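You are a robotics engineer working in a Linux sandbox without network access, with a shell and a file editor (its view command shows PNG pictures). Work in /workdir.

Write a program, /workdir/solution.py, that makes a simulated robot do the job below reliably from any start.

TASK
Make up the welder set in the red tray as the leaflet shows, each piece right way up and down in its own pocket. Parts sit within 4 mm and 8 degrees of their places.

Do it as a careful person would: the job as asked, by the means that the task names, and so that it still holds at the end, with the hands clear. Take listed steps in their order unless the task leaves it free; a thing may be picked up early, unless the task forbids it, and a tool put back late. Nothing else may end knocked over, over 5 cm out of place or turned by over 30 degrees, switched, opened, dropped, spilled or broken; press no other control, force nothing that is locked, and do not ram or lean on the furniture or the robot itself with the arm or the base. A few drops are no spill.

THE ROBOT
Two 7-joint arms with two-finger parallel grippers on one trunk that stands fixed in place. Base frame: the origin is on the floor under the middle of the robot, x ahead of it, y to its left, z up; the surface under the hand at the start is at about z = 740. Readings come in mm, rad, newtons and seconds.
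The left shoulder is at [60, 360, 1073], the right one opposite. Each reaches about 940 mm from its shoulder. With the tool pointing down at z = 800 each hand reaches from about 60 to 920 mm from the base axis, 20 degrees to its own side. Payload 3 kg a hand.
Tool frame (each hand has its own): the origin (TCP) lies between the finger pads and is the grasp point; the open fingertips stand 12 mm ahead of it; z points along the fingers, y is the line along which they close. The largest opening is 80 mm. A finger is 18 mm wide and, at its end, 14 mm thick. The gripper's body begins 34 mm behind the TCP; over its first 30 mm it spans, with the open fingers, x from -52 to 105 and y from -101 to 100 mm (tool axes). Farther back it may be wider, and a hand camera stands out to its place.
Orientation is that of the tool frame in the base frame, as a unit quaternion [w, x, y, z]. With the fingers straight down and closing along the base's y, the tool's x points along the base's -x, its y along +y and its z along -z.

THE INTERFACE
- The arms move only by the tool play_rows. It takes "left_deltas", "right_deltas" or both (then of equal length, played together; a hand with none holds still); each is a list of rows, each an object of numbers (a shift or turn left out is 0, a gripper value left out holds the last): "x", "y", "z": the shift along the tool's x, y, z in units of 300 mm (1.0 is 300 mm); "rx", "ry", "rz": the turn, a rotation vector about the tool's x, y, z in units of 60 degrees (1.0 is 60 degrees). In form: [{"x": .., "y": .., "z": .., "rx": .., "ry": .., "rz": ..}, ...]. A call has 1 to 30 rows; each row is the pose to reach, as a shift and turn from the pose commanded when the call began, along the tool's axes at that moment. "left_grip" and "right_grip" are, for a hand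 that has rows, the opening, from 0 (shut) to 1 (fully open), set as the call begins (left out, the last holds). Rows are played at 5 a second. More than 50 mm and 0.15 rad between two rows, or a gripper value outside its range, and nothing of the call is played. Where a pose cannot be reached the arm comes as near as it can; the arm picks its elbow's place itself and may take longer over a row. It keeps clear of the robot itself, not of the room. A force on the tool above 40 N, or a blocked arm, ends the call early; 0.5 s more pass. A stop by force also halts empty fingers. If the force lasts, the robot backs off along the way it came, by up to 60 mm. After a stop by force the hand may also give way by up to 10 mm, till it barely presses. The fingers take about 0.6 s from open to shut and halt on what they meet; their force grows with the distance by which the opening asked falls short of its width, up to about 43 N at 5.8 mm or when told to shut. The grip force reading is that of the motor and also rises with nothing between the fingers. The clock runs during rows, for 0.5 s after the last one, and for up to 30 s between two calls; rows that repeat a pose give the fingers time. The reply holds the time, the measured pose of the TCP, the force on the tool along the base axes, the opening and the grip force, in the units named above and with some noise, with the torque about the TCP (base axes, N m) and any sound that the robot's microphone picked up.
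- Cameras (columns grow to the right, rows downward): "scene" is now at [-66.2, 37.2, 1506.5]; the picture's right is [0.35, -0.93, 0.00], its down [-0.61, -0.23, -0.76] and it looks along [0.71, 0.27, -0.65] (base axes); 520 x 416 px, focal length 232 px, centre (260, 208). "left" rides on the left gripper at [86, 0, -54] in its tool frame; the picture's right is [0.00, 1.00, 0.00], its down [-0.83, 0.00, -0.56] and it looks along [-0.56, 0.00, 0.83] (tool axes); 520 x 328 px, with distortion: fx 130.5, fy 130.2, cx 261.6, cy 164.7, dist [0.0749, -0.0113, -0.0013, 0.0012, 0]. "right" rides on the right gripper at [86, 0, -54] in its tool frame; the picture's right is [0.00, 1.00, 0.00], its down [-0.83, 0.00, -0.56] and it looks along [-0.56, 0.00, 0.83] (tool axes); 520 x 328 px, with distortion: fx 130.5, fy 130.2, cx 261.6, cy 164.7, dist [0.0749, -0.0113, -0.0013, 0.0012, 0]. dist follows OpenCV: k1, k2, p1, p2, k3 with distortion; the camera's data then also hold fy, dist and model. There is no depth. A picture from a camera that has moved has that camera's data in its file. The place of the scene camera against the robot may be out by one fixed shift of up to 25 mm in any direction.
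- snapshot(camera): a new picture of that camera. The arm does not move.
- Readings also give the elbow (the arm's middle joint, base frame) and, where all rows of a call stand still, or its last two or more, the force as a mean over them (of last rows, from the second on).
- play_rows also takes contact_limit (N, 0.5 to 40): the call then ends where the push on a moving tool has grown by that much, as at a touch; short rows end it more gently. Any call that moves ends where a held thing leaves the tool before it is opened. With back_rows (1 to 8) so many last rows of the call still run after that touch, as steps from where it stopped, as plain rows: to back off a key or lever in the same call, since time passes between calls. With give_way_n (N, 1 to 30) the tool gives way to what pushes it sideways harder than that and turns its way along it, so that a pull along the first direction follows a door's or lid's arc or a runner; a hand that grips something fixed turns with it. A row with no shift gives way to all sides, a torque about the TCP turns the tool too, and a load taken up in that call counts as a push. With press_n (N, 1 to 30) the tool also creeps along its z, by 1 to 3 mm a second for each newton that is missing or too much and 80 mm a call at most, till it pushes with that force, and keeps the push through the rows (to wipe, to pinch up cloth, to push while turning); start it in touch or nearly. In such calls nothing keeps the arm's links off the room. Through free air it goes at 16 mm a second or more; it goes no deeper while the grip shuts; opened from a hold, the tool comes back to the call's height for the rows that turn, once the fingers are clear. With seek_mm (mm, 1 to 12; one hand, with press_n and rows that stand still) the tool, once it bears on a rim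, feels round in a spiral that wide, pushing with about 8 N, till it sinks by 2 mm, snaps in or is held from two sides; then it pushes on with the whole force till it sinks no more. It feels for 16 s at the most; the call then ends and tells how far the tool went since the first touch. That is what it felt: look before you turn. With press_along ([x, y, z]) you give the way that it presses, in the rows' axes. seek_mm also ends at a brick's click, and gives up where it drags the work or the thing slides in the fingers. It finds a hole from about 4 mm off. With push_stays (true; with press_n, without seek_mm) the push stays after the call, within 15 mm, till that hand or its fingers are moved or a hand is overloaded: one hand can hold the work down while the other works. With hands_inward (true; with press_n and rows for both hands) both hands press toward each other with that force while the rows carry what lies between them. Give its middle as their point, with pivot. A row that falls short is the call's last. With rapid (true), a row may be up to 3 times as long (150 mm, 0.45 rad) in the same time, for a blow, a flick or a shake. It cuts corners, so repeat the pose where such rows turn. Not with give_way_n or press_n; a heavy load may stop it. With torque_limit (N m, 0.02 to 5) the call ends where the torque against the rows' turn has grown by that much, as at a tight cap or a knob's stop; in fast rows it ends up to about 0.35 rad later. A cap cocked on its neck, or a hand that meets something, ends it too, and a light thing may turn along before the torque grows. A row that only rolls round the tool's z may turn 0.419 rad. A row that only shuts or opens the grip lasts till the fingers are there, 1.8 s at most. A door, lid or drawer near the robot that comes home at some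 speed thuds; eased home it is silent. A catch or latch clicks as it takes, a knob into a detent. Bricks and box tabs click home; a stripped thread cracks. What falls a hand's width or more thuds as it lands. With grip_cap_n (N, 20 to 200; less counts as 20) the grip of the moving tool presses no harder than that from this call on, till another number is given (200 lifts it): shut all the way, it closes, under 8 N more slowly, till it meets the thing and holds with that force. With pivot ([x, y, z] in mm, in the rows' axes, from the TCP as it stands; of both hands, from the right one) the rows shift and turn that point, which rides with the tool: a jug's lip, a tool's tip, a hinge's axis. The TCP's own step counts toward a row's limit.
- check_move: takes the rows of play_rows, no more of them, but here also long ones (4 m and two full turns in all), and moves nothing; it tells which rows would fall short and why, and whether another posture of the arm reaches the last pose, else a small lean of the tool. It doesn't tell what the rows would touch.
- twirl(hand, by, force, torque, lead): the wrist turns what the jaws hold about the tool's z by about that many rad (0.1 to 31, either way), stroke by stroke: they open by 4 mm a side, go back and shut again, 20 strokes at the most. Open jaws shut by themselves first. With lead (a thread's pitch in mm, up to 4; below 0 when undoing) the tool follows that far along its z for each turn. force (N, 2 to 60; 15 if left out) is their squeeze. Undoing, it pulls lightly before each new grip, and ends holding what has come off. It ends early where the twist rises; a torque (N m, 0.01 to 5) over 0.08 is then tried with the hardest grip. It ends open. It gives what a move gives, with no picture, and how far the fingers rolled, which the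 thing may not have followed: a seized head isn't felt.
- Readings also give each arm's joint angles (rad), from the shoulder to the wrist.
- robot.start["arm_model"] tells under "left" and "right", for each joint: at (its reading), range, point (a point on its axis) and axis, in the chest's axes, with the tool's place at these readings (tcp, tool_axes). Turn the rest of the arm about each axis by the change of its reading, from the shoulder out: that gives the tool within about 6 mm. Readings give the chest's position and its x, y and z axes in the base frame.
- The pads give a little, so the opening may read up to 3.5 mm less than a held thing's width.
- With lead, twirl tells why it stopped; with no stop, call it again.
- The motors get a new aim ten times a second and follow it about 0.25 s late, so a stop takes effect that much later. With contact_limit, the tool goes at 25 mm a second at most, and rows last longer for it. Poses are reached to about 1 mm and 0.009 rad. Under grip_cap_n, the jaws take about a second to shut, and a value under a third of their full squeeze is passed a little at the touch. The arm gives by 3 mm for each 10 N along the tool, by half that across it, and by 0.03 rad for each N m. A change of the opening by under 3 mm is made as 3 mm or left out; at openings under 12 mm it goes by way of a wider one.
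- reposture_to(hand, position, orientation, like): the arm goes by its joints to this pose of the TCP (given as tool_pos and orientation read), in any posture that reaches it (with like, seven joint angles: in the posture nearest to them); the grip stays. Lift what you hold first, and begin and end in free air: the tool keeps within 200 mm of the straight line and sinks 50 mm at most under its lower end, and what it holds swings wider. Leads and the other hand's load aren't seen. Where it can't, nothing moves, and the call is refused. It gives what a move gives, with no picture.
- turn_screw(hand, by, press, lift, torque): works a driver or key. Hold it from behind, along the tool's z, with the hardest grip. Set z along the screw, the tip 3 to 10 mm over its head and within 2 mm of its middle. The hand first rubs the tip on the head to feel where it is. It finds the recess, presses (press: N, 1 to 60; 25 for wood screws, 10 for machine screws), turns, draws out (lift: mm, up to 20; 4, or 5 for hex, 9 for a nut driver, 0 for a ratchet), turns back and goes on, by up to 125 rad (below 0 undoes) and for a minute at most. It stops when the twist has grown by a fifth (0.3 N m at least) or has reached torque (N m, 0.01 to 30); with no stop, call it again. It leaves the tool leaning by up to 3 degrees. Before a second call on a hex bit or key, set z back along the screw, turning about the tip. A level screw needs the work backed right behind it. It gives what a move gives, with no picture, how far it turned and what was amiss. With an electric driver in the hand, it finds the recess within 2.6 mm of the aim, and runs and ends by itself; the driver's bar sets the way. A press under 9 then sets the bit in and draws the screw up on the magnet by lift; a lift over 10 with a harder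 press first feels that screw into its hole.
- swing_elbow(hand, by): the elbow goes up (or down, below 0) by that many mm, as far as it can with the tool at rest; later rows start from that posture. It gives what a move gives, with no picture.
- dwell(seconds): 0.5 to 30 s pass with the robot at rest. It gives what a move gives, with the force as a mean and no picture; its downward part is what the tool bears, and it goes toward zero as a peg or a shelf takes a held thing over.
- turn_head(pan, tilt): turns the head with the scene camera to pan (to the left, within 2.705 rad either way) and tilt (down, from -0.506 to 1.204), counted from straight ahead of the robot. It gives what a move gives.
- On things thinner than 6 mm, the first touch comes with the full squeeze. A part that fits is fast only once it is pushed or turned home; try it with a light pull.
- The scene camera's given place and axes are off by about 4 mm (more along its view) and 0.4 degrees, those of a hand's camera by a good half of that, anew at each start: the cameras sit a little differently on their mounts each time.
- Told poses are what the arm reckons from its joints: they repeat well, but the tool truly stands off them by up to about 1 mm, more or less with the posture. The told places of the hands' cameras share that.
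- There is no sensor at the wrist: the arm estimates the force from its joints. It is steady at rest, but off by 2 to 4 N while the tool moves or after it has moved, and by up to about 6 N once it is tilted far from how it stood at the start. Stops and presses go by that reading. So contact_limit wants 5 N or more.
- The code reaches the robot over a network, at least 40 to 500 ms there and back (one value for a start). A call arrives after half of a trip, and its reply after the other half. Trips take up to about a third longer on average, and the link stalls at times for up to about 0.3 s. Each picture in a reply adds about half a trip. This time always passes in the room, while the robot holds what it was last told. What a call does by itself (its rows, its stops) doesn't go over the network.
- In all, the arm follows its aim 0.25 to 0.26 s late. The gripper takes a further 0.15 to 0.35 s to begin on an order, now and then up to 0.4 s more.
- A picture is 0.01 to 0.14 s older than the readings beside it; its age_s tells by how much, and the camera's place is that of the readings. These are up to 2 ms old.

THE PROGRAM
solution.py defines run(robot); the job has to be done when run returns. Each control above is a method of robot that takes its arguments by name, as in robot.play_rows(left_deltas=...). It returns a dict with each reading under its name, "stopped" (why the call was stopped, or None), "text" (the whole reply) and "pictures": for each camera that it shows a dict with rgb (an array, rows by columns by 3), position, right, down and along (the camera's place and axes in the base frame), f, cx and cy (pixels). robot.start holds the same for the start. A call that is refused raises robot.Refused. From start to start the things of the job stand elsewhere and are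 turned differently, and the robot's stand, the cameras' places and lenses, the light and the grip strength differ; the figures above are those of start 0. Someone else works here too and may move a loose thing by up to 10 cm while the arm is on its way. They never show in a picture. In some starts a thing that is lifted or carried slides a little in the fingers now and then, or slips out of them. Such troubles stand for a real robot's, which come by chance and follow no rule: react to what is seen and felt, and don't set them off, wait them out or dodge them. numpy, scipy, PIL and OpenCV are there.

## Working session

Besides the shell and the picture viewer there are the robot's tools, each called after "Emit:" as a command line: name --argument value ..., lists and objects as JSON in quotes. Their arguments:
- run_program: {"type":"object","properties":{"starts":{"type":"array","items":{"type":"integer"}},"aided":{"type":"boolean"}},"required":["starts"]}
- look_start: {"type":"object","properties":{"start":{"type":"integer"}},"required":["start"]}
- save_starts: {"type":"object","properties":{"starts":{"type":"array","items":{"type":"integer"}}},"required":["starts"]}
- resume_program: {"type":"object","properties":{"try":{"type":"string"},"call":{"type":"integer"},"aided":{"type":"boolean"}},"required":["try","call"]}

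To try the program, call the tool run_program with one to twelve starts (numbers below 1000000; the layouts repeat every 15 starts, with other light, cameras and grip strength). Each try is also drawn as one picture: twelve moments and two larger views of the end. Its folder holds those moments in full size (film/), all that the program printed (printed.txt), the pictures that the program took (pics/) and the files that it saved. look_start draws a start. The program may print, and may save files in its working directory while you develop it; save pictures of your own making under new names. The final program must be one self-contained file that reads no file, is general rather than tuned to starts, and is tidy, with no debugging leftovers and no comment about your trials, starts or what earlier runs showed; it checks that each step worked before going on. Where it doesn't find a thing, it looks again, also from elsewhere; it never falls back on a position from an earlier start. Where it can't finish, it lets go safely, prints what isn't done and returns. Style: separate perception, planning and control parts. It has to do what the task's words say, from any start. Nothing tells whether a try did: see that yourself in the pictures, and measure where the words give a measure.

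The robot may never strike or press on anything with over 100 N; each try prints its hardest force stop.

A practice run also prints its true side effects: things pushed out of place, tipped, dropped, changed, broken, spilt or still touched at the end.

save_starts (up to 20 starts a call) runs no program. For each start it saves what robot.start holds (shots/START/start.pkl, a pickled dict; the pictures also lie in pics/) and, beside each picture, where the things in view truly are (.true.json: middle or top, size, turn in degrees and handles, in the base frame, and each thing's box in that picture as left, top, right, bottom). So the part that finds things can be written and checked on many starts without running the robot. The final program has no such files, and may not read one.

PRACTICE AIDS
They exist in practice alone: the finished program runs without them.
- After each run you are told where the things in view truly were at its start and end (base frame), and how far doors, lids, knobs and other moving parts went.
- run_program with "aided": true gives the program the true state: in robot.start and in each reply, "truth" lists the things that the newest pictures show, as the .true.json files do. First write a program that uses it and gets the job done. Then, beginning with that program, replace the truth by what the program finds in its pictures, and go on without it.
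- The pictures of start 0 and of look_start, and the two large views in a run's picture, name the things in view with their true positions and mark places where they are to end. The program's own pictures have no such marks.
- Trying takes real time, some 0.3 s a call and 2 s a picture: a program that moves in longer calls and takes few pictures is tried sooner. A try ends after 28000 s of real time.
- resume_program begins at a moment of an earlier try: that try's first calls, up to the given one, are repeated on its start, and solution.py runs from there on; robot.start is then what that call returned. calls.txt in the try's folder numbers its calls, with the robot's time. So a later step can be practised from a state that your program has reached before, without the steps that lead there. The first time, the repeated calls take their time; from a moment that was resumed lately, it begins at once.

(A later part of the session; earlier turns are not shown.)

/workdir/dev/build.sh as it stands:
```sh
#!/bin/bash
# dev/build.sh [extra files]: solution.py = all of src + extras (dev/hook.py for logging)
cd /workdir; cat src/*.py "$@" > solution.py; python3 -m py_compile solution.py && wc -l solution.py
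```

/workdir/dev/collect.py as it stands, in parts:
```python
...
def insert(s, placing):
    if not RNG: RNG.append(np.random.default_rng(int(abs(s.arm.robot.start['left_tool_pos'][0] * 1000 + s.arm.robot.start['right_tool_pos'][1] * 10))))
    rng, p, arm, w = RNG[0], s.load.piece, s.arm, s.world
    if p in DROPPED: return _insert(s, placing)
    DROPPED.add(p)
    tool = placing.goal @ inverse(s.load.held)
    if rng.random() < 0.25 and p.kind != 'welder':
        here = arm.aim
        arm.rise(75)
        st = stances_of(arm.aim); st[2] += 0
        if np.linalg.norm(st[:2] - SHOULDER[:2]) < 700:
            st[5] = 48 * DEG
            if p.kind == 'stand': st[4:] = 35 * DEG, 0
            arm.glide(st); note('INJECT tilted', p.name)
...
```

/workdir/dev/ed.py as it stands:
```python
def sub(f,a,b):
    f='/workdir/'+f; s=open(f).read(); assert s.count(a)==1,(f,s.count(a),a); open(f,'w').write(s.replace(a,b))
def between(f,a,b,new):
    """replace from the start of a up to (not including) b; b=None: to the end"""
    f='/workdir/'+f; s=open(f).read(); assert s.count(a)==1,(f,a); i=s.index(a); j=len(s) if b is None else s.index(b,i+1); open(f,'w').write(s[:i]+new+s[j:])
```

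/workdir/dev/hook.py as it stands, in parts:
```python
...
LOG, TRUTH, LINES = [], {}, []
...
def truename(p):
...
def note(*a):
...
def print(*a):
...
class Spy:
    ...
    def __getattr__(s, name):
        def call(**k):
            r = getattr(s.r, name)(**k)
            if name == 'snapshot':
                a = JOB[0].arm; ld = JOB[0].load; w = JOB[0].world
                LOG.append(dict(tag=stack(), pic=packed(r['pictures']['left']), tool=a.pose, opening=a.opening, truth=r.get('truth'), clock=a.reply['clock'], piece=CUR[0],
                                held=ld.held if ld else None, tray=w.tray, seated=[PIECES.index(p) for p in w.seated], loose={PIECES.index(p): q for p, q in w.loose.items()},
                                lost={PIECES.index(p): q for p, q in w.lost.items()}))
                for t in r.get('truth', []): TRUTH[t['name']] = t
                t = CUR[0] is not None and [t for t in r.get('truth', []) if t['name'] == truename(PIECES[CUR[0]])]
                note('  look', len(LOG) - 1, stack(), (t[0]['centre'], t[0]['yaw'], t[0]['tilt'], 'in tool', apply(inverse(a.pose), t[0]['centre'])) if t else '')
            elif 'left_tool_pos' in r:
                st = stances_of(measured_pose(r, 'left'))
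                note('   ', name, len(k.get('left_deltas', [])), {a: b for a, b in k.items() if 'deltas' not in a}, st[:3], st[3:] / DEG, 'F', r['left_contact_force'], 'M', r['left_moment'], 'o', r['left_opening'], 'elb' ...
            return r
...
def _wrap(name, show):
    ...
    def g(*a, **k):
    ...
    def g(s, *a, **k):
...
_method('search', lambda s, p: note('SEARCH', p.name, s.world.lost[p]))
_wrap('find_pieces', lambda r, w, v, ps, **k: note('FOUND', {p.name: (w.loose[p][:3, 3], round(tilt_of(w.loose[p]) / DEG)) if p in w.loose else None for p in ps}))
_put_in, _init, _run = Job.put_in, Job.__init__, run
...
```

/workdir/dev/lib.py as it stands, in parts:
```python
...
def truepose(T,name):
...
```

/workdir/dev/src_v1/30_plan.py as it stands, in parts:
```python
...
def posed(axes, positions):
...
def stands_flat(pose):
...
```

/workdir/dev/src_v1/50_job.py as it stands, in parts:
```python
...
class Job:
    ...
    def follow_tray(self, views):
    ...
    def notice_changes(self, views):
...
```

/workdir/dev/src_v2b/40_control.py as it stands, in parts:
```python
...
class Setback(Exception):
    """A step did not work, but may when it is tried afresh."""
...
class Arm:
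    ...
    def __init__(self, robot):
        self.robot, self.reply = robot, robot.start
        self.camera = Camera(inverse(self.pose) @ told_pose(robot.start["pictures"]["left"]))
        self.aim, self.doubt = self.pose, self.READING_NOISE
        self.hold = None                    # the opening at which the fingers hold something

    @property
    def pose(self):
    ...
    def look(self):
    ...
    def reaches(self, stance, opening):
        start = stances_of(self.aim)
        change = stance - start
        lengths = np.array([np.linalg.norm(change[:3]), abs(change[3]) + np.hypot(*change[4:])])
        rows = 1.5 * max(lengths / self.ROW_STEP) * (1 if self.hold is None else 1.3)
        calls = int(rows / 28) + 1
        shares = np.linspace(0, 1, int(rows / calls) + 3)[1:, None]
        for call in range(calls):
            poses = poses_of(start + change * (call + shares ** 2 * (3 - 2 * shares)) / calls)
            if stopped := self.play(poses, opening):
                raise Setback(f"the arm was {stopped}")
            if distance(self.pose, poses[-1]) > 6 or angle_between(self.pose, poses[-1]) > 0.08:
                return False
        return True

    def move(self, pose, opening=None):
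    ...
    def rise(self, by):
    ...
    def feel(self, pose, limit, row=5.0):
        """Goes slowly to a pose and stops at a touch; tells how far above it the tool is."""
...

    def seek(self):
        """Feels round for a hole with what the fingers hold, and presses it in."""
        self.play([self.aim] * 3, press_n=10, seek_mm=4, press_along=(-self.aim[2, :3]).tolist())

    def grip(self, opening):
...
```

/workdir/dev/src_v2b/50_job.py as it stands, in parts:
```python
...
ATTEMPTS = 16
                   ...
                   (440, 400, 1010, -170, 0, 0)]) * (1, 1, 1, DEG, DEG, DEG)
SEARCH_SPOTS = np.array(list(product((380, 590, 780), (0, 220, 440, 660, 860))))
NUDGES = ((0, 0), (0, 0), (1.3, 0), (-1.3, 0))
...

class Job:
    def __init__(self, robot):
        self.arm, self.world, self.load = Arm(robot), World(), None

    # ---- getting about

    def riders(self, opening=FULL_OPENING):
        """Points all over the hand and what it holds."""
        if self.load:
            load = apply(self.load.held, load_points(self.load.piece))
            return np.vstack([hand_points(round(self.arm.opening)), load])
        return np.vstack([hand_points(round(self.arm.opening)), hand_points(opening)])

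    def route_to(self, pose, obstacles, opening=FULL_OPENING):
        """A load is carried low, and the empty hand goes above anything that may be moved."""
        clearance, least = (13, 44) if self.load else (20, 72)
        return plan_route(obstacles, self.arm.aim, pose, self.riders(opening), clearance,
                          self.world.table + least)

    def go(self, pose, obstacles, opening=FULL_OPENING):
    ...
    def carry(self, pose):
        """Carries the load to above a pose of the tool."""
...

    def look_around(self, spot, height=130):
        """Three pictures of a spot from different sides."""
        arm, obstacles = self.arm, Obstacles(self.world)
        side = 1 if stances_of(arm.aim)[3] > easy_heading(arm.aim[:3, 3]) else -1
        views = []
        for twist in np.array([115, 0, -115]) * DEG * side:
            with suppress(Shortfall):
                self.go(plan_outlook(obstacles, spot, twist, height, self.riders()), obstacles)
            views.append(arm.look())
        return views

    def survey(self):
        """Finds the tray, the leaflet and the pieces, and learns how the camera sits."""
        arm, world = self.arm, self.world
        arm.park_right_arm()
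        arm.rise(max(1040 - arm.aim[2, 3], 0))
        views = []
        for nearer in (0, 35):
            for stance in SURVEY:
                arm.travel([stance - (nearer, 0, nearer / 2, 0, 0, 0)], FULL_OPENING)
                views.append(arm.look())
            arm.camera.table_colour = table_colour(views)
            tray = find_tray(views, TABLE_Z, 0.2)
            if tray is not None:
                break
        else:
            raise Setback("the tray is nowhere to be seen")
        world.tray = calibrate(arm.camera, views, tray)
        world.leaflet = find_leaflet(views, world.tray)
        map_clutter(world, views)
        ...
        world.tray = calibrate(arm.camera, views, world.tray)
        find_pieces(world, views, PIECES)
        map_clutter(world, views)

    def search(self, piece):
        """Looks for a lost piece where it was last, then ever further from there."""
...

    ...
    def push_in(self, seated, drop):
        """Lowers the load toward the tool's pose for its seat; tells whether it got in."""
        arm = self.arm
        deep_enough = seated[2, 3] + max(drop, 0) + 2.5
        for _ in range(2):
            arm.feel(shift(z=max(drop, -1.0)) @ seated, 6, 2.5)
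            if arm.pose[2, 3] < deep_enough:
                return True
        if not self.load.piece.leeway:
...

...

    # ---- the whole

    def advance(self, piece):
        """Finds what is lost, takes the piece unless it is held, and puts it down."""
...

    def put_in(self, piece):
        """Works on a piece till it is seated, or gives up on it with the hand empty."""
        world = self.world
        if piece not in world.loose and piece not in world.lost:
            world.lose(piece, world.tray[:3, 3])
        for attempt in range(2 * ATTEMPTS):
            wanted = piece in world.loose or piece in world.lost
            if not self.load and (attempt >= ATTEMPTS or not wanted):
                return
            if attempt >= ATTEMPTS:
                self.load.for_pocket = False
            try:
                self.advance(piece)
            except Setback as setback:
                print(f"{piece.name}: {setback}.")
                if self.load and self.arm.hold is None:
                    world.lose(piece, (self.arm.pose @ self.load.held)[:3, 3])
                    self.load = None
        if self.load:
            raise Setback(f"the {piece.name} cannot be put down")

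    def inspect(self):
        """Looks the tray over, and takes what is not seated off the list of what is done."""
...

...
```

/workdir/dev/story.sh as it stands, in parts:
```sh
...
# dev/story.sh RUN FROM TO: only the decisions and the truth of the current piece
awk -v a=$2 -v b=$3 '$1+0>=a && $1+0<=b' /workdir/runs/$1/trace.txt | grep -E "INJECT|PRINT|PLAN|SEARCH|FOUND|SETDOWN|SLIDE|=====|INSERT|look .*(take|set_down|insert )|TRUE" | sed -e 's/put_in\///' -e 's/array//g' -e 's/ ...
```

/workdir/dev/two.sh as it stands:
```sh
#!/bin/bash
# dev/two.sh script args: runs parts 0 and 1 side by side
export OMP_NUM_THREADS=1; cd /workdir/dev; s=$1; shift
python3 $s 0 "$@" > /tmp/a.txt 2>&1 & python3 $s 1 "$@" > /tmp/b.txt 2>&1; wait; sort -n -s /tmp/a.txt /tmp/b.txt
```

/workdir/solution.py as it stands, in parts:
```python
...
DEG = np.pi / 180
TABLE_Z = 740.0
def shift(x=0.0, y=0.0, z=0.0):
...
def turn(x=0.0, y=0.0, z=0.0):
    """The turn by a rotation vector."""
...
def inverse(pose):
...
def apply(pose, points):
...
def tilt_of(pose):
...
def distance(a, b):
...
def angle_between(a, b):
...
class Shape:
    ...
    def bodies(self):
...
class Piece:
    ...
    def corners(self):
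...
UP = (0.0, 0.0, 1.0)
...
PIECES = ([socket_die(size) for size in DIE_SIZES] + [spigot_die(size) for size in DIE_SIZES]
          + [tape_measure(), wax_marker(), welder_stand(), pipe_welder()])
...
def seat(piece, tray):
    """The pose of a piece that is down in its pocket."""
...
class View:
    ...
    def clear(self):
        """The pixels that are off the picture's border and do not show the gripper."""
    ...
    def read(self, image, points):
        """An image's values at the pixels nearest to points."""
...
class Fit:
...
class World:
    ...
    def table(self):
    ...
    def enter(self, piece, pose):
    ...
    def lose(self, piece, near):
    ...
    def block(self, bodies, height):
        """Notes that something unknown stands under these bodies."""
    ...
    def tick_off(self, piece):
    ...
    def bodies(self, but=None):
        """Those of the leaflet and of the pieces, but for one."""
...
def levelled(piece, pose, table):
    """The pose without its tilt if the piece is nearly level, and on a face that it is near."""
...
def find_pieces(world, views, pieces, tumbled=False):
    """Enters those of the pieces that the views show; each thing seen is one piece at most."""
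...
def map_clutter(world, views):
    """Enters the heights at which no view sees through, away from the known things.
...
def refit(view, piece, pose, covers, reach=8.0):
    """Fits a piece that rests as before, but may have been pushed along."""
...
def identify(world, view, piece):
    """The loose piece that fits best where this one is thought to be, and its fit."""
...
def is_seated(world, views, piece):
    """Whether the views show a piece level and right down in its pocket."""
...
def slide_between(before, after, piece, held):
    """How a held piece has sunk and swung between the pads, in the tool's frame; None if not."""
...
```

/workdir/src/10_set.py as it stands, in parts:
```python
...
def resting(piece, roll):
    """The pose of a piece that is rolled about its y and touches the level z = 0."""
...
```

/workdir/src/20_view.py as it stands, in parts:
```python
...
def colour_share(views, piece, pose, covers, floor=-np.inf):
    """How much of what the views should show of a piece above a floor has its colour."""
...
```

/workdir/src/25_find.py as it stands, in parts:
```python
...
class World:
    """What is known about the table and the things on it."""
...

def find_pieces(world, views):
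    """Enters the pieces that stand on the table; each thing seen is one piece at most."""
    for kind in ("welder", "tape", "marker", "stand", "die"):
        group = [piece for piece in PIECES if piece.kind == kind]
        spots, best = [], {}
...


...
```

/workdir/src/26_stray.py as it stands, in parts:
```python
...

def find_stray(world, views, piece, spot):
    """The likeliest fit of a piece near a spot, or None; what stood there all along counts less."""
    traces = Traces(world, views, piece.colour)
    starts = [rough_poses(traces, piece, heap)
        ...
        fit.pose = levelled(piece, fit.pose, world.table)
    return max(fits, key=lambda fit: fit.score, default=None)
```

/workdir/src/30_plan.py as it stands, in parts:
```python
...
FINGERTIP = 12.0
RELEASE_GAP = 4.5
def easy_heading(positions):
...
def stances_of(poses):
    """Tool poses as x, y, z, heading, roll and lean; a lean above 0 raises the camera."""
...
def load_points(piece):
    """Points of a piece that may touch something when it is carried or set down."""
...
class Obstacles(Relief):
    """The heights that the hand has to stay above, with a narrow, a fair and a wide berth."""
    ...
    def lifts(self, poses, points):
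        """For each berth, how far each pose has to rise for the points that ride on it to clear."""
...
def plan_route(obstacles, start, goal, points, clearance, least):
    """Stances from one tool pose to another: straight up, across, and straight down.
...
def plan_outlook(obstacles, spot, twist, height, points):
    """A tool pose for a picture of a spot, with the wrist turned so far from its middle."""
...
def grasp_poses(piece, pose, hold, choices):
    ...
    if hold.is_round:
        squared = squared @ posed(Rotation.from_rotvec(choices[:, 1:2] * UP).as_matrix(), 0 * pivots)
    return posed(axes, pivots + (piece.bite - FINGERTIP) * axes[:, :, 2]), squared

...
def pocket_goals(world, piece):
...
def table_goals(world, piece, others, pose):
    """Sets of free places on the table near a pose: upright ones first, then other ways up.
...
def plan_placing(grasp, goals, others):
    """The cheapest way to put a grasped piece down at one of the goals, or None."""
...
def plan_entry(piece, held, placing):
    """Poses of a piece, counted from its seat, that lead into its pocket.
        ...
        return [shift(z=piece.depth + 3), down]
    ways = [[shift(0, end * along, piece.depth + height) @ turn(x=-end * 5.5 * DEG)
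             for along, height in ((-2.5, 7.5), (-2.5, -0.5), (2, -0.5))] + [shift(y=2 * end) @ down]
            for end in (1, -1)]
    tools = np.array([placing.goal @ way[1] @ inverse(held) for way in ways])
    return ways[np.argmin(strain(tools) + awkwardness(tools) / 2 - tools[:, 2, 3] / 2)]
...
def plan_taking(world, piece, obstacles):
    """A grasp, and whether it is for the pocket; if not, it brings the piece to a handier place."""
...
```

```bash
cd /workdir; cat > /tmp/e2.py <<'EOF'
exec(open('/workdir/dev/ed.py').read())
F='src/30_plan.py'
sub(F,'''        squared = squared @ posed(Rotation.from_rotvec(choices[:, 1:2] * UP).as_matrix(), 0 * pivots)
''','''        squared[:, :3, :3] @= Rotation.from_rotvec(choices[:, 1:2] * UP).as_matrix()
'''.replace('squared[:, :3, :3] @= Rotation.from_rotvec(choices[:, 1:2] * UP).as_matrix()','''spins = Rotation.from_rotvec(choices[:, 1:2] * UP).as_matrix()
        squared = squared @ posed(spins, 0 * pivots)'''))
sub(F,'''    ways = [[shift(0, end * along, piece.depth + height) @ turn(x=-end * 5.5 * DEG)
             for along, height in ((-2.5, 7.5), (-2.5, -0.5), (2, -0.5))] + [shift(y=2 * end) @ down]
            for end in (1, -1)]
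''','''    stations = ((-2.5, piece.depth + 7.5), (-2.5, piece.depth - 0.5), (2, piece.depth - 0.5))
    ways = [[shift(0, end * y, z) @ turn(x=-end * 5.5 * DEG) for y, z in stations]
            + [shift(y=2 * end) @ down] for end in (1, -1)]
''')
F='src/26_stray.py'
between(F,'def find_stray(','    traces = Traces','''def find_stray(world, views, piece, spot):
    """The likeliest fit of a piece near a spot; what stood there all along counts less."""
''')
sub(F,'''    return max(fits, key=lambda fit: fit.score, default=None)
''','''    return max(fits, key=lambda fit: fit.score, default=Fit(shift(*spot), 0.0, 0))


def likeliest_stray(world, views, spot):
    """The lost piece that the views show best, and its fit."""
    fits = {piece: find_stray(world, views, piece, spot) for piece in world.lost}
    return max(fits.items(), key=lambda item: item[1].score)
''')
F='src/40_control.py'
sub(F,'''        self.hold = None                    # the opening at which the fingers hold something
''','''        self.hold = None                    # the opening at which the fingers hold something
        self.bumped = False                 # whether it has lately met something in free air
''')
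sub(F,'''                raise Setback(f"the arm was {stopped}")
''','''                self.bumped = True
                raise Setback(f"the arm was {stopped}")
''')
sub(F,'''    def seek(self):
''','''    def ease_to(self, pose):
        """Feels its way to a pose, going on after one stop; tells whether it got down there."""
        return any(self.feel(pose, 6, 2.5) < 2.5 for _ in range(2))

    def seek(self):
''')
F='src/50_job.py'
between(F,'SEARCH_SPOTS = ','class Job:','''SEARCH_SPOTS = np.array(list(product((380, 590, 780), (0, 220, 440, 660, 860), (TABLE_Z,))))
NUDGES = ((0, 0), (0, 0), (1.3, 0.9), (-1.3, -0.9))


@dataclass
class Load:
    piece: Piece
    grasp: Grasp
    view: View              # shows it held like that
    nudges: list            # the tries at its pocket that are left; then it goes on the table

    def pose_at(self, tool):
        return tool @ self.grasp.held

    def tool_for(self, pose):
        return pose @ inverse(self.grasp.held)

    def bodies_at(self, tool):
        return self.piece.shape.bodies_at(self.pose_at(tool))


''')
sub(F,'load = apply(self.load.held, load_points','load = apply(self.load.grasp.held, load_points')
sub(F,'''        return plan_route(obstacles, self.arm.aim, pose, self.riders(opening), clearance,
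                          self.world.table + least)''','''        return plan_route(obstacles, self.arm.aim, pose, self.riders(opening), clearance,
                          self.world.table + least + 50 * self.arm.bumped)''')
between(F,'    def look_around(','    def survey(','''    def look_around(self, spot, height=130, aside=0):
        """Three pictures of a spot from different sides; `aside` brings the camera over it."""
        arm, obstacles = self.arm, Obstacles(self.world)
        middle = easy_heading(spot)
        side = 1 if stances_of(arm.aim)[3] > easy_heading(arm.aim[:3, 3]) else -1
        views = []
        for twist in np.array([115, 0, -115]) * DEG * side:
            place = apply(shift(*spot) @ turn(z=middle + twist), (-aside, 0, 0))
            with suppress(Shortfall):
                self.go(plan_outlook(obstacles, place, twist, height, self.riders()), obstacles)
            views.append(arm.look())
        return views

''')
sub(F,'''        find_pieces(world, views, PIECES)
        map_clutter(world, views)
''','''        find_pieces(world, views)
        map_clutter(world, views)
        world.lost = {piece: world.tray[:3, 3] for piece in PIECES if piece not in world.loose}
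''')
between(F,'    def search(self, piece):','    # ---- the whole','''    def look_for_strays(self, spot):
        """Looks for the lost pieces round a spot; tells whether that turned one up."""
        world, views = self.world, self.look_around(spot)
        seated = [piece for piece in world.lost if is_seated(world, views, piece)
                  ] if follow_tray(world, views) else []
        notice_changes(world, views)
        for piece in seated:
            world.tick_off(piece)
        if seated:
            return True
        piece, fit = likeliest_stray(world, views, spot)
        if fit.score > 0.15 and not (fit.score > 0.6 and stands_flat(fit.pose)):
            spot = apply(fit.pose, piece.middle)
            views += self.look_around(spot, max(spot[2] - TABLE_Z + 70, 110), 40)
            piece, fit = likeliest_stray(world, views, spot)
        if fit.score < 0.4:
            return False
        if stands_flat(fit.pose) and distance(fit.pose, seat(piece, world.tray)) < 3:
            world.tick_off(piece)
        else:
            world.enter(piece, fit.pose)
        return True

    def search(self, piece):
        """Looks for a lost piece where it was last, then ever further from there."""
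        world, last = self.world, self.world.lost[piece]
        for spot in [last] + sorted(SEARCH_SPOTS, key=lambda spot: np.linalg.norm(spot - last)):
            for _ in PIECES:
                if piece not in world.lost:
                    return
                if not self.look_for_strays(spot):
                    break
        del world.lost[piece]
        print(f"The {piece.name} is nowhere to be seen.")

    def check_piece(self, piece):
        """Takes a close look at a piece from above; tells how it has moved."""
        world, view = self.world, self.arm.look()
        pose = world.loose[piece]
        if stands_flat(pose):
            best, fit = identify(world, view, piece)
            if fit.score < 0.4:
                world.lose(piece, pose[:3, 3])
            elif best is not piece:
                world.loose[piece], world.loose[best] = world.loose[best], fit.pose
                raise Setback(f"the {best.name} was mistaken for it")
            else:
                world.loose[piece] = fit.pose
        elif colour_share([view], piece, pose, world.bodies(piece)) < 0.3:
            world.lose(piece, pose[:3, 3])
        notice_changes(world, [view])
        if world.lost:
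            raise Setback("something has been moved")
        return world.loose[piece] @ inverse(pose)

    def check_load(self):
        """Takes a look at the load and the tray; tells whether the tray was to be seen."""
        load, view = self.load, self.arm.look()
        slide = slide_between(load.view, view, load.piece, load.grasp.held)
        if slide is not None:
            load.grasp.held, load.view = slide @ load.grasp.held, view
            raise Setback("it has slid in the fingers")
        notice_changes(self.world, [view])
        return follow_tray(self.world, [view], load.bodies_at(view.tool))

    # ---- taking

    def take(self, piece):
        arm, world = self.arm, self.world
        obstacles = Obstacles(world)
        grasp, for_pocket = plan_taking(world, piece, obstacles)
        if grasp is None:
            world.lose(piece, world.loose[piece][:3, 3])
            raise Setback("there is no way to take it")
        top = apply(world.loose[piece], piece.corners)[:, 2].max()
        above = shift(z=top + 20 + FINGERTIP - grasp.tool[2, 3])
        world.failed_grasps.append(grasp.tool)
        self.go(above @ grasp.tool, obstacles, grasp.opening)
        tool = self.check_piece(piece) @ grasp.tool
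        if distance(tool, grasp.tool) > 5 or angle_between(tool, grasp.tool) > 8 * DEG:
            raise Setback("it is not quite where it was")
        arm.move(above @ tool)
        if arm.feel(tool, 8) > 3:
            world.lose(piece, tool[:3, 3])
            raise Setback("the fingers met something on the way down")
        arm.grip(0)
        if abs(arm.opening - grasp.width) > 0.45 * grasp.width:
            arm.grip(grasp.opening)
            world.lose(piece, tool[:3, 3])
            raise Setback("the fingers did not shut on it")
        arm.hold, self.load = arm.opening, Load(piece, grasp, arm.look(), [])
        world.failed_grasps.pop()
        del world.loose[piece]
        if for_pocket and abs(arm.opening + 1 - grasp.width) < 3:
            view = self.load.view
            fit = refit(view, piece, tool @ grasp.held, world.bodies(), 4.0)
            if fit.score > 0.25:
                grasp.held, self.load.nudges = inverse(view.tool) @ fit.pose, list(NUDGES)

    # ---- putting down

    def put_down(self):
        """Puts the load into its pocket if it is held well for that, else on the table."""
        world, load = self.world, self.load
        obstacles = Obstacles(world)
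        if load.nudges:
            if placing := plan_placing(load.grasp, pocket_goals(world, load.piece), obstacles):
                return self.insert(placing)
        for goals in table_goals(world, load.piece, obstacles, load.pose_at(self.arm.aim)):
            if placing := plan_placing(load.grasp, goals, obstacles):
                return self.set_down(placing)
        self.put_down_here()

    def put_down_here(self):
        self.arm.feel(shift(z=self.world.table - self.arm.aim[2, 3]) @ self.arm.aim, 6)
        self.let_go()

    def let_go(self, square_up=False):
        """Opens and rises; a second pinch squares a piece that may have rolled as it dropped."""
        arm, piece = self.arm, self.load.piece
        pose, wide = self.load.pose_at(arm.pose), arm.opening + 1 + 2 * RELEASE_GAP
        self.load = None
        self.world.lose(piece, pose[:3, 3])
        for opening in (wide, piece.width - 2, wide) if square_up else (wide,):
            arm.grip(opening)
        if tilt_of(pose) > 20 * DEG:
            arm.move(arm.aim @ shift(z=-20))
        arm.rise(max(apply(pose, piece.corners)[:, 2].max() + 20 + FINGERTIP - arm.aim[2, 3], 5))

    def set_down(self, placing):
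        """Stands the load on the table."""
        arm, world, piece = self.arm, self.world, self.load.piece
        tool = self.load.tool_for(placing.goal)
        self.carry(tool)
        self.check_load()
        if arm.feel(shift(z=-8) @ tool, 7, 4.0) > 8 + 13:
            world.block(self.load.bodies_at(tool), 45)
            raise Setback("something is in the way on the table")
        self.let_go()
        pose = levelled(piece, placing.goal, world.table)
        if stands_flat(pose) and (fit := refit(arm.look(), piece, pose, world.bodies())).score > 0.6:
            world.enter(piece, fit.pose)

    def push_in(self, poses):
        """Takes the tool through poses that lead into a pocket; tells whether the load got in."""
        arm = self.arm
        arm.move(poses[0])
        if all(arm.ease_to(shift(*(arm.aim - last)[:2, 3]) @ pose)
               for last, pose in zip(poses, poses[1:])):
            return True
        if self.load.piece.leeway:
            return False
        self.check_load()
        arm.seek()
        return arm.pose[2, 3] < poses[-1][2, 3] + 2.5

    def insert(self, placing):
        """Puts the load into its pocket; it counts as lost until it is seen to be seated."""
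        arm, world, load, piece = self.arm, self.world, self.load, self.load.piece
        goal, above = inverse(world.tray) @ placing.goal, shift(z=piece.depth + 8)
        entry = plan_entry(piece, load.grasp.held, placing)

        def tool(offset):
            return load.tool_for(world.tray @ goal @ offset)

        aimed = tool(above)
        self.carry(aimed)
        if not (seen := self.check_load()):
            follow_tray(world, self.look_around(world.tray[:3, 3]))
        if distance(tool(above), aimed) > 8 or angle_between(tool(above), aimed) > 3 * DEG:
            raise Setback("the tray has been moved")
        if not seen:
            self.carry(aimed)
        if arm.feel(tool(above), 8) > 3:
            load.nudges.clear()
        while load.nudges:
            nudge = shift(*load.nudges.pop(0))
            self.check_load()
            if self.push_in([tool(offset) @ nudge for offset in entry]):
                return self.release()
            arm.rise(tool(above)[2, 3] - arm.aim[2, 3])
        raise Setback("it does not go into its pocket")

    def release(self):
        """Lets the load go in its pocket, and looks whether it is right down."""
        world, piece = self.world, self.load.piece
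        pose = seat(piece, world.tray)
        if piece.leeway:
            self.check_load()
        self.let_go(square_up=piece.kind == "marker")
        views = self.look_around(pose[:3, 3], 110) if piece.leeway else [self.arm.look()]
        follow_tray(world, views, piece.shape.bodies_at(pose))
        if is_seated(world, views, piece):
            world.tick_off(piece)

''')
between(F,'    def put_in(self, piece):','    def inspect(','''    def put_in(self, piece):
        """Works on a piece till it is seated, or gives up on it with the hand empty."""
        world, self.arm.bumped = self.world, False
        if piece not in world.loose and piece not in world.lost:
            world.lose(piece, world.tray[:3, 3])
        for attempt in range(2 * ATTEMPTS):
            wanted = piece in world.loose or piece in world.lost
            if not self.load and (attempt >= ATTEMPTS or not wanted):
                world.lost.pop(piece, None)
                return
            if attempt >= ATTEMPTS:
                self.load.nudges.clear()
            try:
                self.advance(piece)
            except Setback as setback:
                print(f"{piece.name}: {setback}.")
                if self.load and self.arm.hold is None:
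                    world.lose(piece, self.load.pose_at(self.arm.pose)[:3, 3])
                    self.load = None
        raise Setback(f"the {piece.name} cannot be put down")

''')
sub(F,'''        arm = self.arm
        if self.load:
            arm.feel(shift(z=self.world.table - arm.aim[2, 3]) @ arm.aim, 6)
            self.let_go()
        arm.rise(max(TABLE_Z + 230 - arm.aim[2, 3], 0))
''','''        if self.load:
            self.put_down_here()
        self.arm.rise(max(TABLE_Z + 230 - self.arm.aim[2, 3], 0))
''')
F='dev/hook.py'
sub(F,"held=ld.held if ld else None","held=ld.grasp.held if ld else None")
sub(F,"_wrap('find_pieces', lambda r, w, v, ps, **k: note('FOUND', {p.name: (w.loose[p][:3, 3], round(tilt_of(w.loose[p]) / DEG)) if p in w.loose else None for p in ps}))",
"""_wrap('find_pieces', lambda r, w, v: note('FOUND', {p.name: w.loose[p][:3, 3] if p in w.loose else None for p in PIECES}))
def _stray(r, w, v, p, spot):
    t = TRUTH.get(truename(p))
    note('STRAY', p.name, len(v), 'views', f'{r.score:.2f}/{r.count}', apply(r.pose, (p.corners.min(0) + p.corners.max(0)) / 2), 'tilt', round(tilt_of(r.pose) / DEG), 'TRUE', t and (t['centre'], t['tilt']))
_wrap('find_stray', _stray)
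_wrap('is_seated', lambda r, w, v, p: note('SEATED' if r else 'NOT SEATED', p.name, len(v)))""")
EOF
python3 /tmp/e2.py; awk 'length>100 {print FILENAME": "FNR}' src/*.py; sed -i 's/INJECT|PRINT/NOT SEATED|STRAY|INJECT|PRINT/' dev/story.sh; sed -i 's/s\.load\.held/s.load.grasp.held/g' dev/inject.py dev/collect.py; dev/build.sh dev/hook.py; python3 -m pyflakes solution.py 2>&1 | head
```

```text
src/50_job.py: 240
2100 solution.py
python3.13: No module named pyflakes
```

```bash
cd /workdir; cat > /tmp/e3.py <<'EOF'
exec(open('/workdir/dev/ed.py').read())
F='src/50_job.py'
between(F,'        seated = [piece for piece in world.lost if','        piece, fit = likeliest_stray(world, views, spot)\n        if fit.score > 0.15','''        notice_changes(world, views)
        for piece in world.lost if follow_tray(world, views) else ():
            if is_seated(world, views, piece):
                world.tick_off(piece)
                return True
''')
sub(F,'''        if stands_flat(pose) and (fit := refit(arm.look(), piece, pose, world.bodies())).score > 0.6:
            world.enter(piece, fit.pose)
''','''        if stands_flat(pose):
            fit = refit(arm.look(), piece, pose, world.bodies())
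            if fit.score > 0.6:
                world.enter(piece, fit.pose)
''')
EOF
python3 /tmp/e3.py; awk 'length>100 {print FILENAME": "FNR}' src/*.py; cat dev/t_find.py dev/t_checks.py; cat dev/t_seat2.py dev/t_seat2b.py
```

```text
exec(open('/workdir/dev/lib.py').read())
ims=[]; W={}
for s in map(int,sys.argv[1:]):
    V,T,cam=loadsurvey(s); t0=time.time(); w=World()
    w.tray=calibrate(cam,V,find_tray(V,740,.2)); w.leaflet=find_leaflet(V,w.tray); find_pieces(w,V,PIECES); map_clutter(w,V)
    lf=truepose([t for t in T if t['centre'][1]>100],'leaflet')
    print(s,f'{time.time()-t0:.0f}s tray {distance(w.tray,truepose(T,"moulded set tray")):.1f} leaf',w.leaflet is not None and round(distance(w.leaflet,lf),1),[float(round(distance(w.loose[p],truepose(T,truename(p))),1)) if p in w.loose else None for p in PIECES],flush=True)
    H=w.clutter; im=cv2.applyColorMap(np.uint8(np.clip(H*1.6,0,255)),cv2.COLORMAP_JET); im[H==0]=200; im[footprint(w.bodies()+TRAY.bodies_at(w.tray))]=(60,60,60); ims.append(im[::-1,::-1])
    pickle.dump((w.tray,w.leaflet,w.clutter,w.front_edge),open(f'/workdir/dev/world{s}.pkl','wb'))
sheet(ims,4,f'/workdir/v/f{sys.argv[1]}.png')
from lib import *
import lib
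def world_of(l,D):
    w=World(); w.tray=l['tray']; w.leaflet=D['leaflet']; w.seated=[PIECES[i] for i in l['seated']]; w.loose={PIECES[i]:p for i,p in l['loose'].items()}; return w
runs=sorted(glob.glob('/workdir/runs/%s_start*'%sys.argv[1]))[int(sys.argv[2])::2]
M=[];S=[]
for d in runs:
    name=d.split('/')[-1]; V,T,cam=loadrun(name); D=pickle.load(open(d+'/log.pkl','rb'))
    for n,v in enumerate(V):
        l=v.log
        if l['tray'] is None: continue
        w=world_of(l,D); p=PIECES[l['piece']] if l['piece'] is not None else None
        if v.tag.endswith('check_piece'):
            pose,cov=w.loose[p],w.bodies(p)
            sc={o:refit(v,o,pose,cov).score for o in w.loose if o.kind==p.kind}
            own=sc.pop(p); oth=max(sc.values(),default=0); M.append((own,own-oth))
            if own<.6 or own-oth<.1: print(name,n,p.name,f'own {own:.2f} other {oth:.2f}',[o.name for o in sc if sc[o]==oth])
            g=[o.name for o,q in w.loose.items() if has_gone(v,o,q)]
            if g: print(name,n,'gone',g)
        elif v.tag.endswith('insert'):
            ok=follow_tray(w,[v],p.shape.bodies_at(seat(p,w.tray))); s=is_seated(w,[v],p)
            t=[t for t in l['truth'] if t['name']==truename(p)]
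            if not(ok and s): print(name,n,p.name,'tray',ok,'seated',s,t and (t[0]['centre'],t[0]['tilt']))
        elif l['held'] is not None:
            t0=w.tray; ok=follow_tray(w,[v],p.shape.bodies_at(v.tool@l['held']))
            if not ok or distance(t0,w.tray)>2: print(name,n,v.tag,p.name,'tray',ok,distance(t0,w.tray))
            g=[o.name for o,q in w.loose.items() if has_gone(v,o,q)]
            if g: print(name,n,'gone(load)',g)
print(np.percentile(M,[0,5,25,50],axis=0))
from seatcases import *
import lib
out=[]; F=[]; _f=lib.fit_shape
def spy(*a,**k): f=_f(*a,**k); F.append(f); return f
lib.fit_shape=spy
for c in seatcases(int(sys.argv[1])):
    if c['label'] in ('AB','II'): continue
    w,p,V=c['world'],c['piece'],c['views']; pose=seat(p,w.tray); follow_tray(w,V,p.shape.bodies_at(pose)); pose=seat(p,w.tray)
    F.clear(); ok=is_seated(w,V,p)
    out.append(dict({k:c[k] for k in ('name','label','rise','tilt','empty','good')},piece=PIECES.index(p),ok=ok,sd=F[0].score if F else 0,su=max(f.score for f in F[1:]) if F else 0,
        f=colour_share(V,p,pose,w.bodies(p),w.table+24),z=F[0].pose[2,3]-pose[2,3] if F else 0))
pickle.dump(out,open(f'/tmp/seat{sys.argv[1]}.pkl','wb'))
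from lib import *
import collections
O=sum([pickle.load(open(f'/tmp/seat{i}.pkl','rb')) for i in (0,1)],[]); S=collections.defaultdict(list)
for o in O: S[o['label'],PIECES[o['piece']].kind,'good' if o['good'] else 'empty' if o['empty'] else 'bad'].append(o)
for k in sorted(S):
    a=lambda f:np.percentile([f(o) for o in S[k]],[0,50,100]).round(2)
    print(f'{k[0]:2s} {k[1]:6s} {k[2]:5s} {sum(o["ok"] for o in S[k]):2d}/{len(S[k]):<2d} down',a(lambda o:o['sd']),'margin',a(lambda o:o['sd']-o['su']),'fill',a(lambda o:o['f'])[0],'z',a(lambda o:o['z'])[::2])
```

```bash
cd /workdir; python3 - <<'EOF'
exec(open('/workdir/dev/ed.py').read())
sub('dev/t_find.py',"exec(open('/workdir/dev/lib.py').read())","from lib import *")
sub('dev/t_find.py',"for s in map(int,sys.argv[1:]):","for s in list(map(int,sys.argv[2:]))[int(sys.argv[1])::2]:")
sub('dev/t_find.py',"find_pieces(w,V,PIECES)","find_pieces(w,V)")
sub('dev/t_checks.py',"%sys.argv[1]))[int(sys.argv[2])::2]","%sys.argv[2]))[int(sys.argv[1])::2]; runs=[d for d in runs if os.path.exists(d+'/log.pkl')]")
sub('dev/t_checks.py',"            pose,cov=w.loose[p],w.bodies(p)\n","            pose,cov=w.loose[p],w.bodies(p)\n            if not stands_flat(pose): continue\n")
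sub('dev/t_checks.py',"elif v.tag.endswith('insert'):","elif v.tag.endswith('release'):")
EOF
time dev/two.sh t_find.py 0 1 2 3 4 5 6 7 8 9 10 11 12 13 14; time dev/two.sh t_seat2.py; cd dev; python3 t_seat2b.py; ls /workdir/runs/*/log.pkl | wc -l
```

```text
0 17s tray 1.6 leaf 1.3 [1.4, 0.9, 0.7, 1.0, 0.9, 1.5, 1.0, 0.9, 1.2, 1.3, 0.9, 1.7]
1 17s tray 1.0 leaf 1.6 [0.6, 0.6, 0.6, 0.6, 1.0, 0.6, 1.0, 0.3, 1.3, 1.4, 1.4, 1.3]
2 17s tray 1.0 leaf 0.8 [0.5, 0.6, 1.1, 1.4, 0.6, 0.6, 0.6, 0.8, 1.0, 2.1, 0.9, 1.1]
3 17s tray 1.3 leaf 1.4 [1.3, 0.9, 1.5, 0.9, 1.4, 1.6, 1.0, 1.1, 1.3, 1.4, 0.9, 1.1]
4 16s tray 0.8 leaf 0.8 [1.7, 0.9, 1.5, 4.2, 0.5, 2.2, 0.7, 0.6, 0.5, 0.3, 0.6, 0.6]
5 16s tray 0.7 leaf 1.0 [0.8, 0.9, 0.9, 0.6, 0.3, 0.8, 0.3, 0.5, 0.7, 1.8, 1.2, 0.5]
6 17s tray 1.1 leaf 0.5 [0.6, 1.0, 1.5, 1.4, 1.8, 2.2, 1.0, 0.8, 2.0, 0.8, 1.7, 1.5]
7 17s tray 1.1 leaf 0.6 [0.7, 0.7, 1.2, 1.5, 0.7, 1.4, 0.9, 0.6, 2.0, 1.2, 0.7, 1.8]
8 17s tray 2.0 leaf 1.1 [2.1, 1.2, 1.4, 1.6, 1.2, 1.5, 1.3, 1.9, 2.0, 0.8, 2.3, 1.7]
9 17s tray 0.3 leaf 0.9 [0.4, 1.1, 0.7, 0.8, 1.6, 0.7, 0.6, 0.6, 1.3, 1.2, 0.9, 1.1]
10 15s tray 1.3 leaf 2.4 [1.4, 1.5, 1.9, 1.8, 2.1, 1.2, 1.8, 2.1, 1.2, 1.3, 1.4, 1.5]
11 16s tray 1.4 leaf 1.1 [1.6, 1.1, 1.3, 1.1, 0.9, 1.1, 0.7, 1.6, 1.4, 1.1, 1.6, 1.2]
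12 16s tray 0.8 leaf 0.6 [1.0, 1.1, 0.6, 0.4, 1.3, 1.0, 0.5, 0.9, 1.0, 1.3, 1.6, 1.2]
13 15s tray 1.3 leaf 0.6 [1.8, 1.0, 1.4, 1.7, 1.5, 1.7, 0.9, 1.1, 1.4, 3.0, 1.5, 1.4]
14 14s tray 0.9 leaf 0.9 [2.2, 1.9, 0.9, 0.8, 0.9, 1.2, 1.4, 1.0, 0.5, 1.1, 1.4, 0.4]
A  die    bad    0/14 down [0.11 0.2  0.35] margin [-0.61 -0.25  0.05] fill 0.8 z [-0.27  0.31]
A  die    good  73/73 down [0.57 0.84 0.93] margin [0.11 0.53 0.79] fill 0.83 z [-0.61  0.51]
A  marker bad    0/3  down [0.42 0.44 0.54] margin [-0.26 -0.2  -0.16] fill 0.81 z [-0.15  0.29]
A  marker good   1/7  down [0.52 0.6  0.76] margin [-0.15 -0.08  0.05] fill 0.88 z [0.03 0.33]
A  stand  bad    1/5  down [0.22 0.48 0.64] margin [-0.44 -0.2   0.06] fill 0.77 z [-0.47  0.27]
A  stand  good   6/6  down [0.78 0.81 0.89] margin [0.18 0.28 0.36] fill 0.84 z [-0.38  0.17]
A  tape   bad    0/3  down [0.24 0.34 0.35] margin [-0.2  -0.17 -0.12] fill 0.66 z [0.12 0.36]
A  tape   good   8/8  down [0.77 0.81 0.85] margin [0.34 0.44 0.46] fill 0.65 z [-0.35  0.25]
A  welder bad    0/5  down [0.13 0.16 0.2 ] margin [-0.57 -0.31 -0.15] fill 0.86 z [-0.17  0.34]
A  welder good   6/6  down [0.76 0.84 0.86] margin [0.41 0.48 0.52] fill 0.91 z [-0.16  0.45]
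C  die    bad    0/14 down [0.1  0.23 0.35] margin [-0.72 -0.23 -0.08] fill 0.77 z [-0.33  0.58]
C  die    good  25/25 down [0.68 0.84 0.92] margin [0.44 0.57 0.68] fill 0.86 z [-0.38  0.67]
C  marker bad    0/3  down [0.34 0.38 0.45] margin [-0.39 -0.35 -0.3 ] fill 0.87 z [0.37 0.78]
C  marker good   1/1  down [0.79 0.79 0.79] margin [0.18 0.18 0.18] fill 0.94 z [1.06 1.06]
C  stand  bad    0/5  down [0.13 0.33 0.45] margin [-0.64 -0.33 -0.24] fill 0.77 z [-0.15  0.42]
C  tape   bad    0/3  down [0.29 0.33 0.35] margin [-0.29 -0.25 -0.25] fill 0.72 z [0.53 0.93]
C  tape   good   2/2  down [0.83 0.83 0.83] margin [0.28 0.31 0.34] fill 0.73 z [-0.09  0.04]
C  welder bad    0/5  down [0.12 0.2  0.25] margin [-0.67 -0.28 -0.16] fill 0.83 z [0.21 1.93]
I  die    bad    0/9  down [0.17 0.25 0.29] margin [-0.39 -0.14 -0.04] fill 0.62 z [-0.11  0.49]
I  die    empty  0/1  down [0. 0. 0.] margin [0. 0. 0.] fill 0.0 z [0. 0.]
I  die    good  78/78 down [0.56 0.78 0.91] margin [0.19 0.5  0.69] fill 0.78 z [-0.4   0.82]
I  marker bad    0/1  down [0.23 0.23 0.23] margin [-0.31 -0.31 -0.31] fill 0.55 z [0.19 0.19]
I  marker empty  0/1  down [0. 0. 0.] margin [0. 0. 0.] fill 0.0 z [0. 0.]
I  marker good   9/9  down [0.75 0.82 0.92] margin [0.22 0.4  0.51] fill 0.44 z [0.02 0.61]
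I  stand  bad    0/5  down [0.09 0.38 0.59] margin [-0.69 -0.28 -0.11] fill 0.7 z [-0.21  0.29]
I  stand  good   6/6  down [0.74 0.8  0.84] margin [0.26 0.39 0.48] fill 0.88 z [-0.54 -0.09]
I  tape   bad    0/3  down [0.25 0.28 0.32] margin [-0.48 -0.37 -0.12] fill 0.68 z [0.58 1.16]
I  tape   good   8/8  down [0.77 0.84 0.87] margin [0.27 0.35 0.42] fill 0.7 z [-0.44  0.43]
I  welder bad    0/5  down [0.17 0.18 0.3 ] margin [-0.57 -0.3  -0.07] fill 0.88 z [-0.12  0.88]
I  welder good   6/6  down [0.75 0.82 0.84] margin [0.29 0.36 0.4 ] fill 0.93 z [0.09 0.75]
40
real	2m9.053s
user	4m2.797s
sys	0m1.533s

real	1m43.044s
user	2m58.765s
sys	0m0.770s
```

```bash
cd /workdir; cat > dev/t_tumble.py <<'EOF'
from lib import *
part=int(sys.argv[1]); rng=np.random.default_rng(5); k=-1
def world(s,upto):
    T=pickle.load(open('/workdir/dev/truths.pkl','rb'))[s]; w=World(); w.tray,w.leaflet,w.clutter,w.front_edge=pickle.load(open(f'/workdir/dev/world{s}.pkl','rb'))
    for i,p in enumerate(PIECES):
        if i<upto: w.seated.append(p)
        elif i>upto: w.loose[p]=shift(z=w.table-740)@truepose(T,truename(p))
    return w
for i,rolls in ((0,(90,180)),(3,(90,180)),(4,(97,180)),(7,(97,180)),(8,(90,180)),(10,(90,180)),(11,(180,))):
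  for roll in rolls:
    for rep in range(2):
        k+=1; s=int(rng.integers(15)); seed=int(rng.integers(1000))
        if k%2!=part: continue
        r=np.random.default_rng(seed); w=world(s,i); p=PIECES[i]; O=Obstacles(w)
        while True:
            pose=shift(*(w.tray[:2,3]+r.uniform(-260,200,2)),w.table)@turn(z=r.uniform(0,6.3))@resting(p,roll*DEG)
            if O.lifts(pose[None],load_points(p))[0,0]<4 and pose[0,3]>330: break
        w.loose[p]=levelled(p,pose,w.table); out=[]
        for n in range(5):
            t0=time.time(); g,fp=plan_taking(w,p,Obstacles(w))
            if g is None: out.append('NO PLAN'); break
            if fp: out.append('direct'); break
            pose=w.loose.pop(p); ot=Obstacles(w)
            pl=next(q for q in (plan_placing(g,G,ot) for G in table_goals(w,p,ot,pose)) if q)
            a,b=stances_of(g.tool),stances_of(pl.goal@inverse(g.held)); t=tilt_of(pl.goal)/DEG
            out.append(f'w{g.width:.0f} {g.cost:.0f}+{pl.cost:.0f} {(a[4:]/DEG).round().astype(int)}->{(b[4:]/DEG).round().astype(int)} t{t:.0f} {time.time()-t0:.0f}s')
            sgn=np.sign(pl.goal[2,0]); y=pl.goal[:3,1]; yaw=np.arctan2(y[1],y[0])-np.pi/2
            w.loose[p]=levelled(p,shift(*apply(pl.goal,p.middle)[:2],w.table)@turn(z=yaw)@resting(p,0 if t<40 else -sgn*90*DEG),w.table)
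        print(k,s,p.name[:12],roll,' | '.join(out),flush=True)
EOF
time dev/two.sh t_tumble.py
```

```text
0 10 20 mm socket 90 w32 21+7 [  5 -29]->[17 49] t12 4s | direct
1 0 20 mm socket 90 w32 19+11 [  0 -14]->[-11  51] t24 4s | direct
2 7 20 mm socket 180 w32 9+11 [ 0 35]->[  0 -31] t114 4s | w32 0+11 [0 0]->[ 0 54] t36 3s | direct
3 9 20 mm socket 180 w32 4+12 [ 0 25]->[  0 -29] t126 4s | w32 0+11 [0 0]->[ 0 54] t36 3s | direct
4 14 40 mm socket 90 w52 11+6 [  0 -35]->[ 0 55] t0 3s | direct
5 4 40 mm socket 90 w52 6+7 [ 0 45]->[  0 -33] t12 4s | direct
6 8 40 mm socket 180 w52 8+5 [ 0 55]->[  0 -35] t90 6s | w52 6+6 [ 0 45]->[  0 -33] t12 4s | direct
7 1 40 mm socket 180 w52 6+7 [ 0 45]->[  0 -33] t102 6s | w52 0+12 [0 0]->[ 0 54] t36 4s | direct
8 0 20 mm spigot 97 w20 1+13 [ 0 -2]->[ 0 59] t36 2s | direct
9 2 20 mm spigot 97 w20 6+13 [ 0 -7]->[ 0 54] t36 2s | direct
10 2 20 mm spigot 180 w26 6+8 [ 0 40]->[  0 -26] t114 5s | w20 0+12 [0 0]->[ 0 54] t36 2s | direct
11 11 20 mm spigot 180 w26 7+11 [ 0 35]->[  0 -19] t126 3s | w20 0+12 [0 0]->[ 0 54] t36 2s | direct
12 4 40 mm spigot 97 w38 3+2 [1 0]->[8 0] t90 1s | w40 0+11 [0 0]->[ 0 54] t36 2s | direct
13 3 40 mm spigot 97 w38 9+2 [ 8 -2]->[15 -3] t90 1s | w40 2+11 [0 0]->[ 0 54] t36 2s | direct
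14 2 40 mm spigot 180 w46 6+7 [ 0 45]->[  0 -33] t102 6s | w40 1+11 [0 0]->[ 0 54] t36 3s | direct
15 11 40 mm spigot 180 w46 6+7 [ 0 45]->[  0 -33] t102 6s | w40 2+12 [0 0]->[ 0 54] t36 3s | direct
16 1 tape measure 90 w52 5+11 [  0 -10]->[ 0 56] t24 3s | direct
17 9 tape measure 90 w52 3+12 [ 0 20]->[  0 -34] t36 3s | direct
18 9 tape measure 180 w52 4+11 [ 0 30]->[  0 -36] t114 6s | w52 1+11 [0 0]->[ 0 54] t36 3s | direct
19 9 tape measure 180 w52 6+6 [ 0 45]->[  0 -33] t102 6s | w52 6+6 [ 0 45]->[  0 -33] t12 3s | direct
20 14 welder stand 90 w22 14+12 [-22 -10]->[32 -6] t36 7s | direct
21 13 welder stand 90 w22 15+14 [22 13]->[-32   8] t36 7s | direct
22 5 welder stand 180 w40 18+11 [22  3]->[-32   2] t126 6s | w22 17+11 [-22  -5]->[32 -3] t36 7s | direct
23 2 welder stand 180 w40 15+10 [-22  -8]->[32 -5] t126 6s | w22 16+11 [22  5]->[-32   3] t36 7s | direct
24 5 pipe welder 180 w58 15+10 [ 7 18]->[-59   8] t114 2s | w42 11+12 [-6 45]->[51 29] t36 2s | direct
25 1 pipe welder 180 w58 13+12 [ 0 -8]->[-54  -5] t126 1s | w42 15+13 [  6 -40]->[-50 -26] t36 2s | direct
real	1m23.232s
user	2m43.117s
sys	0m1.212s
```

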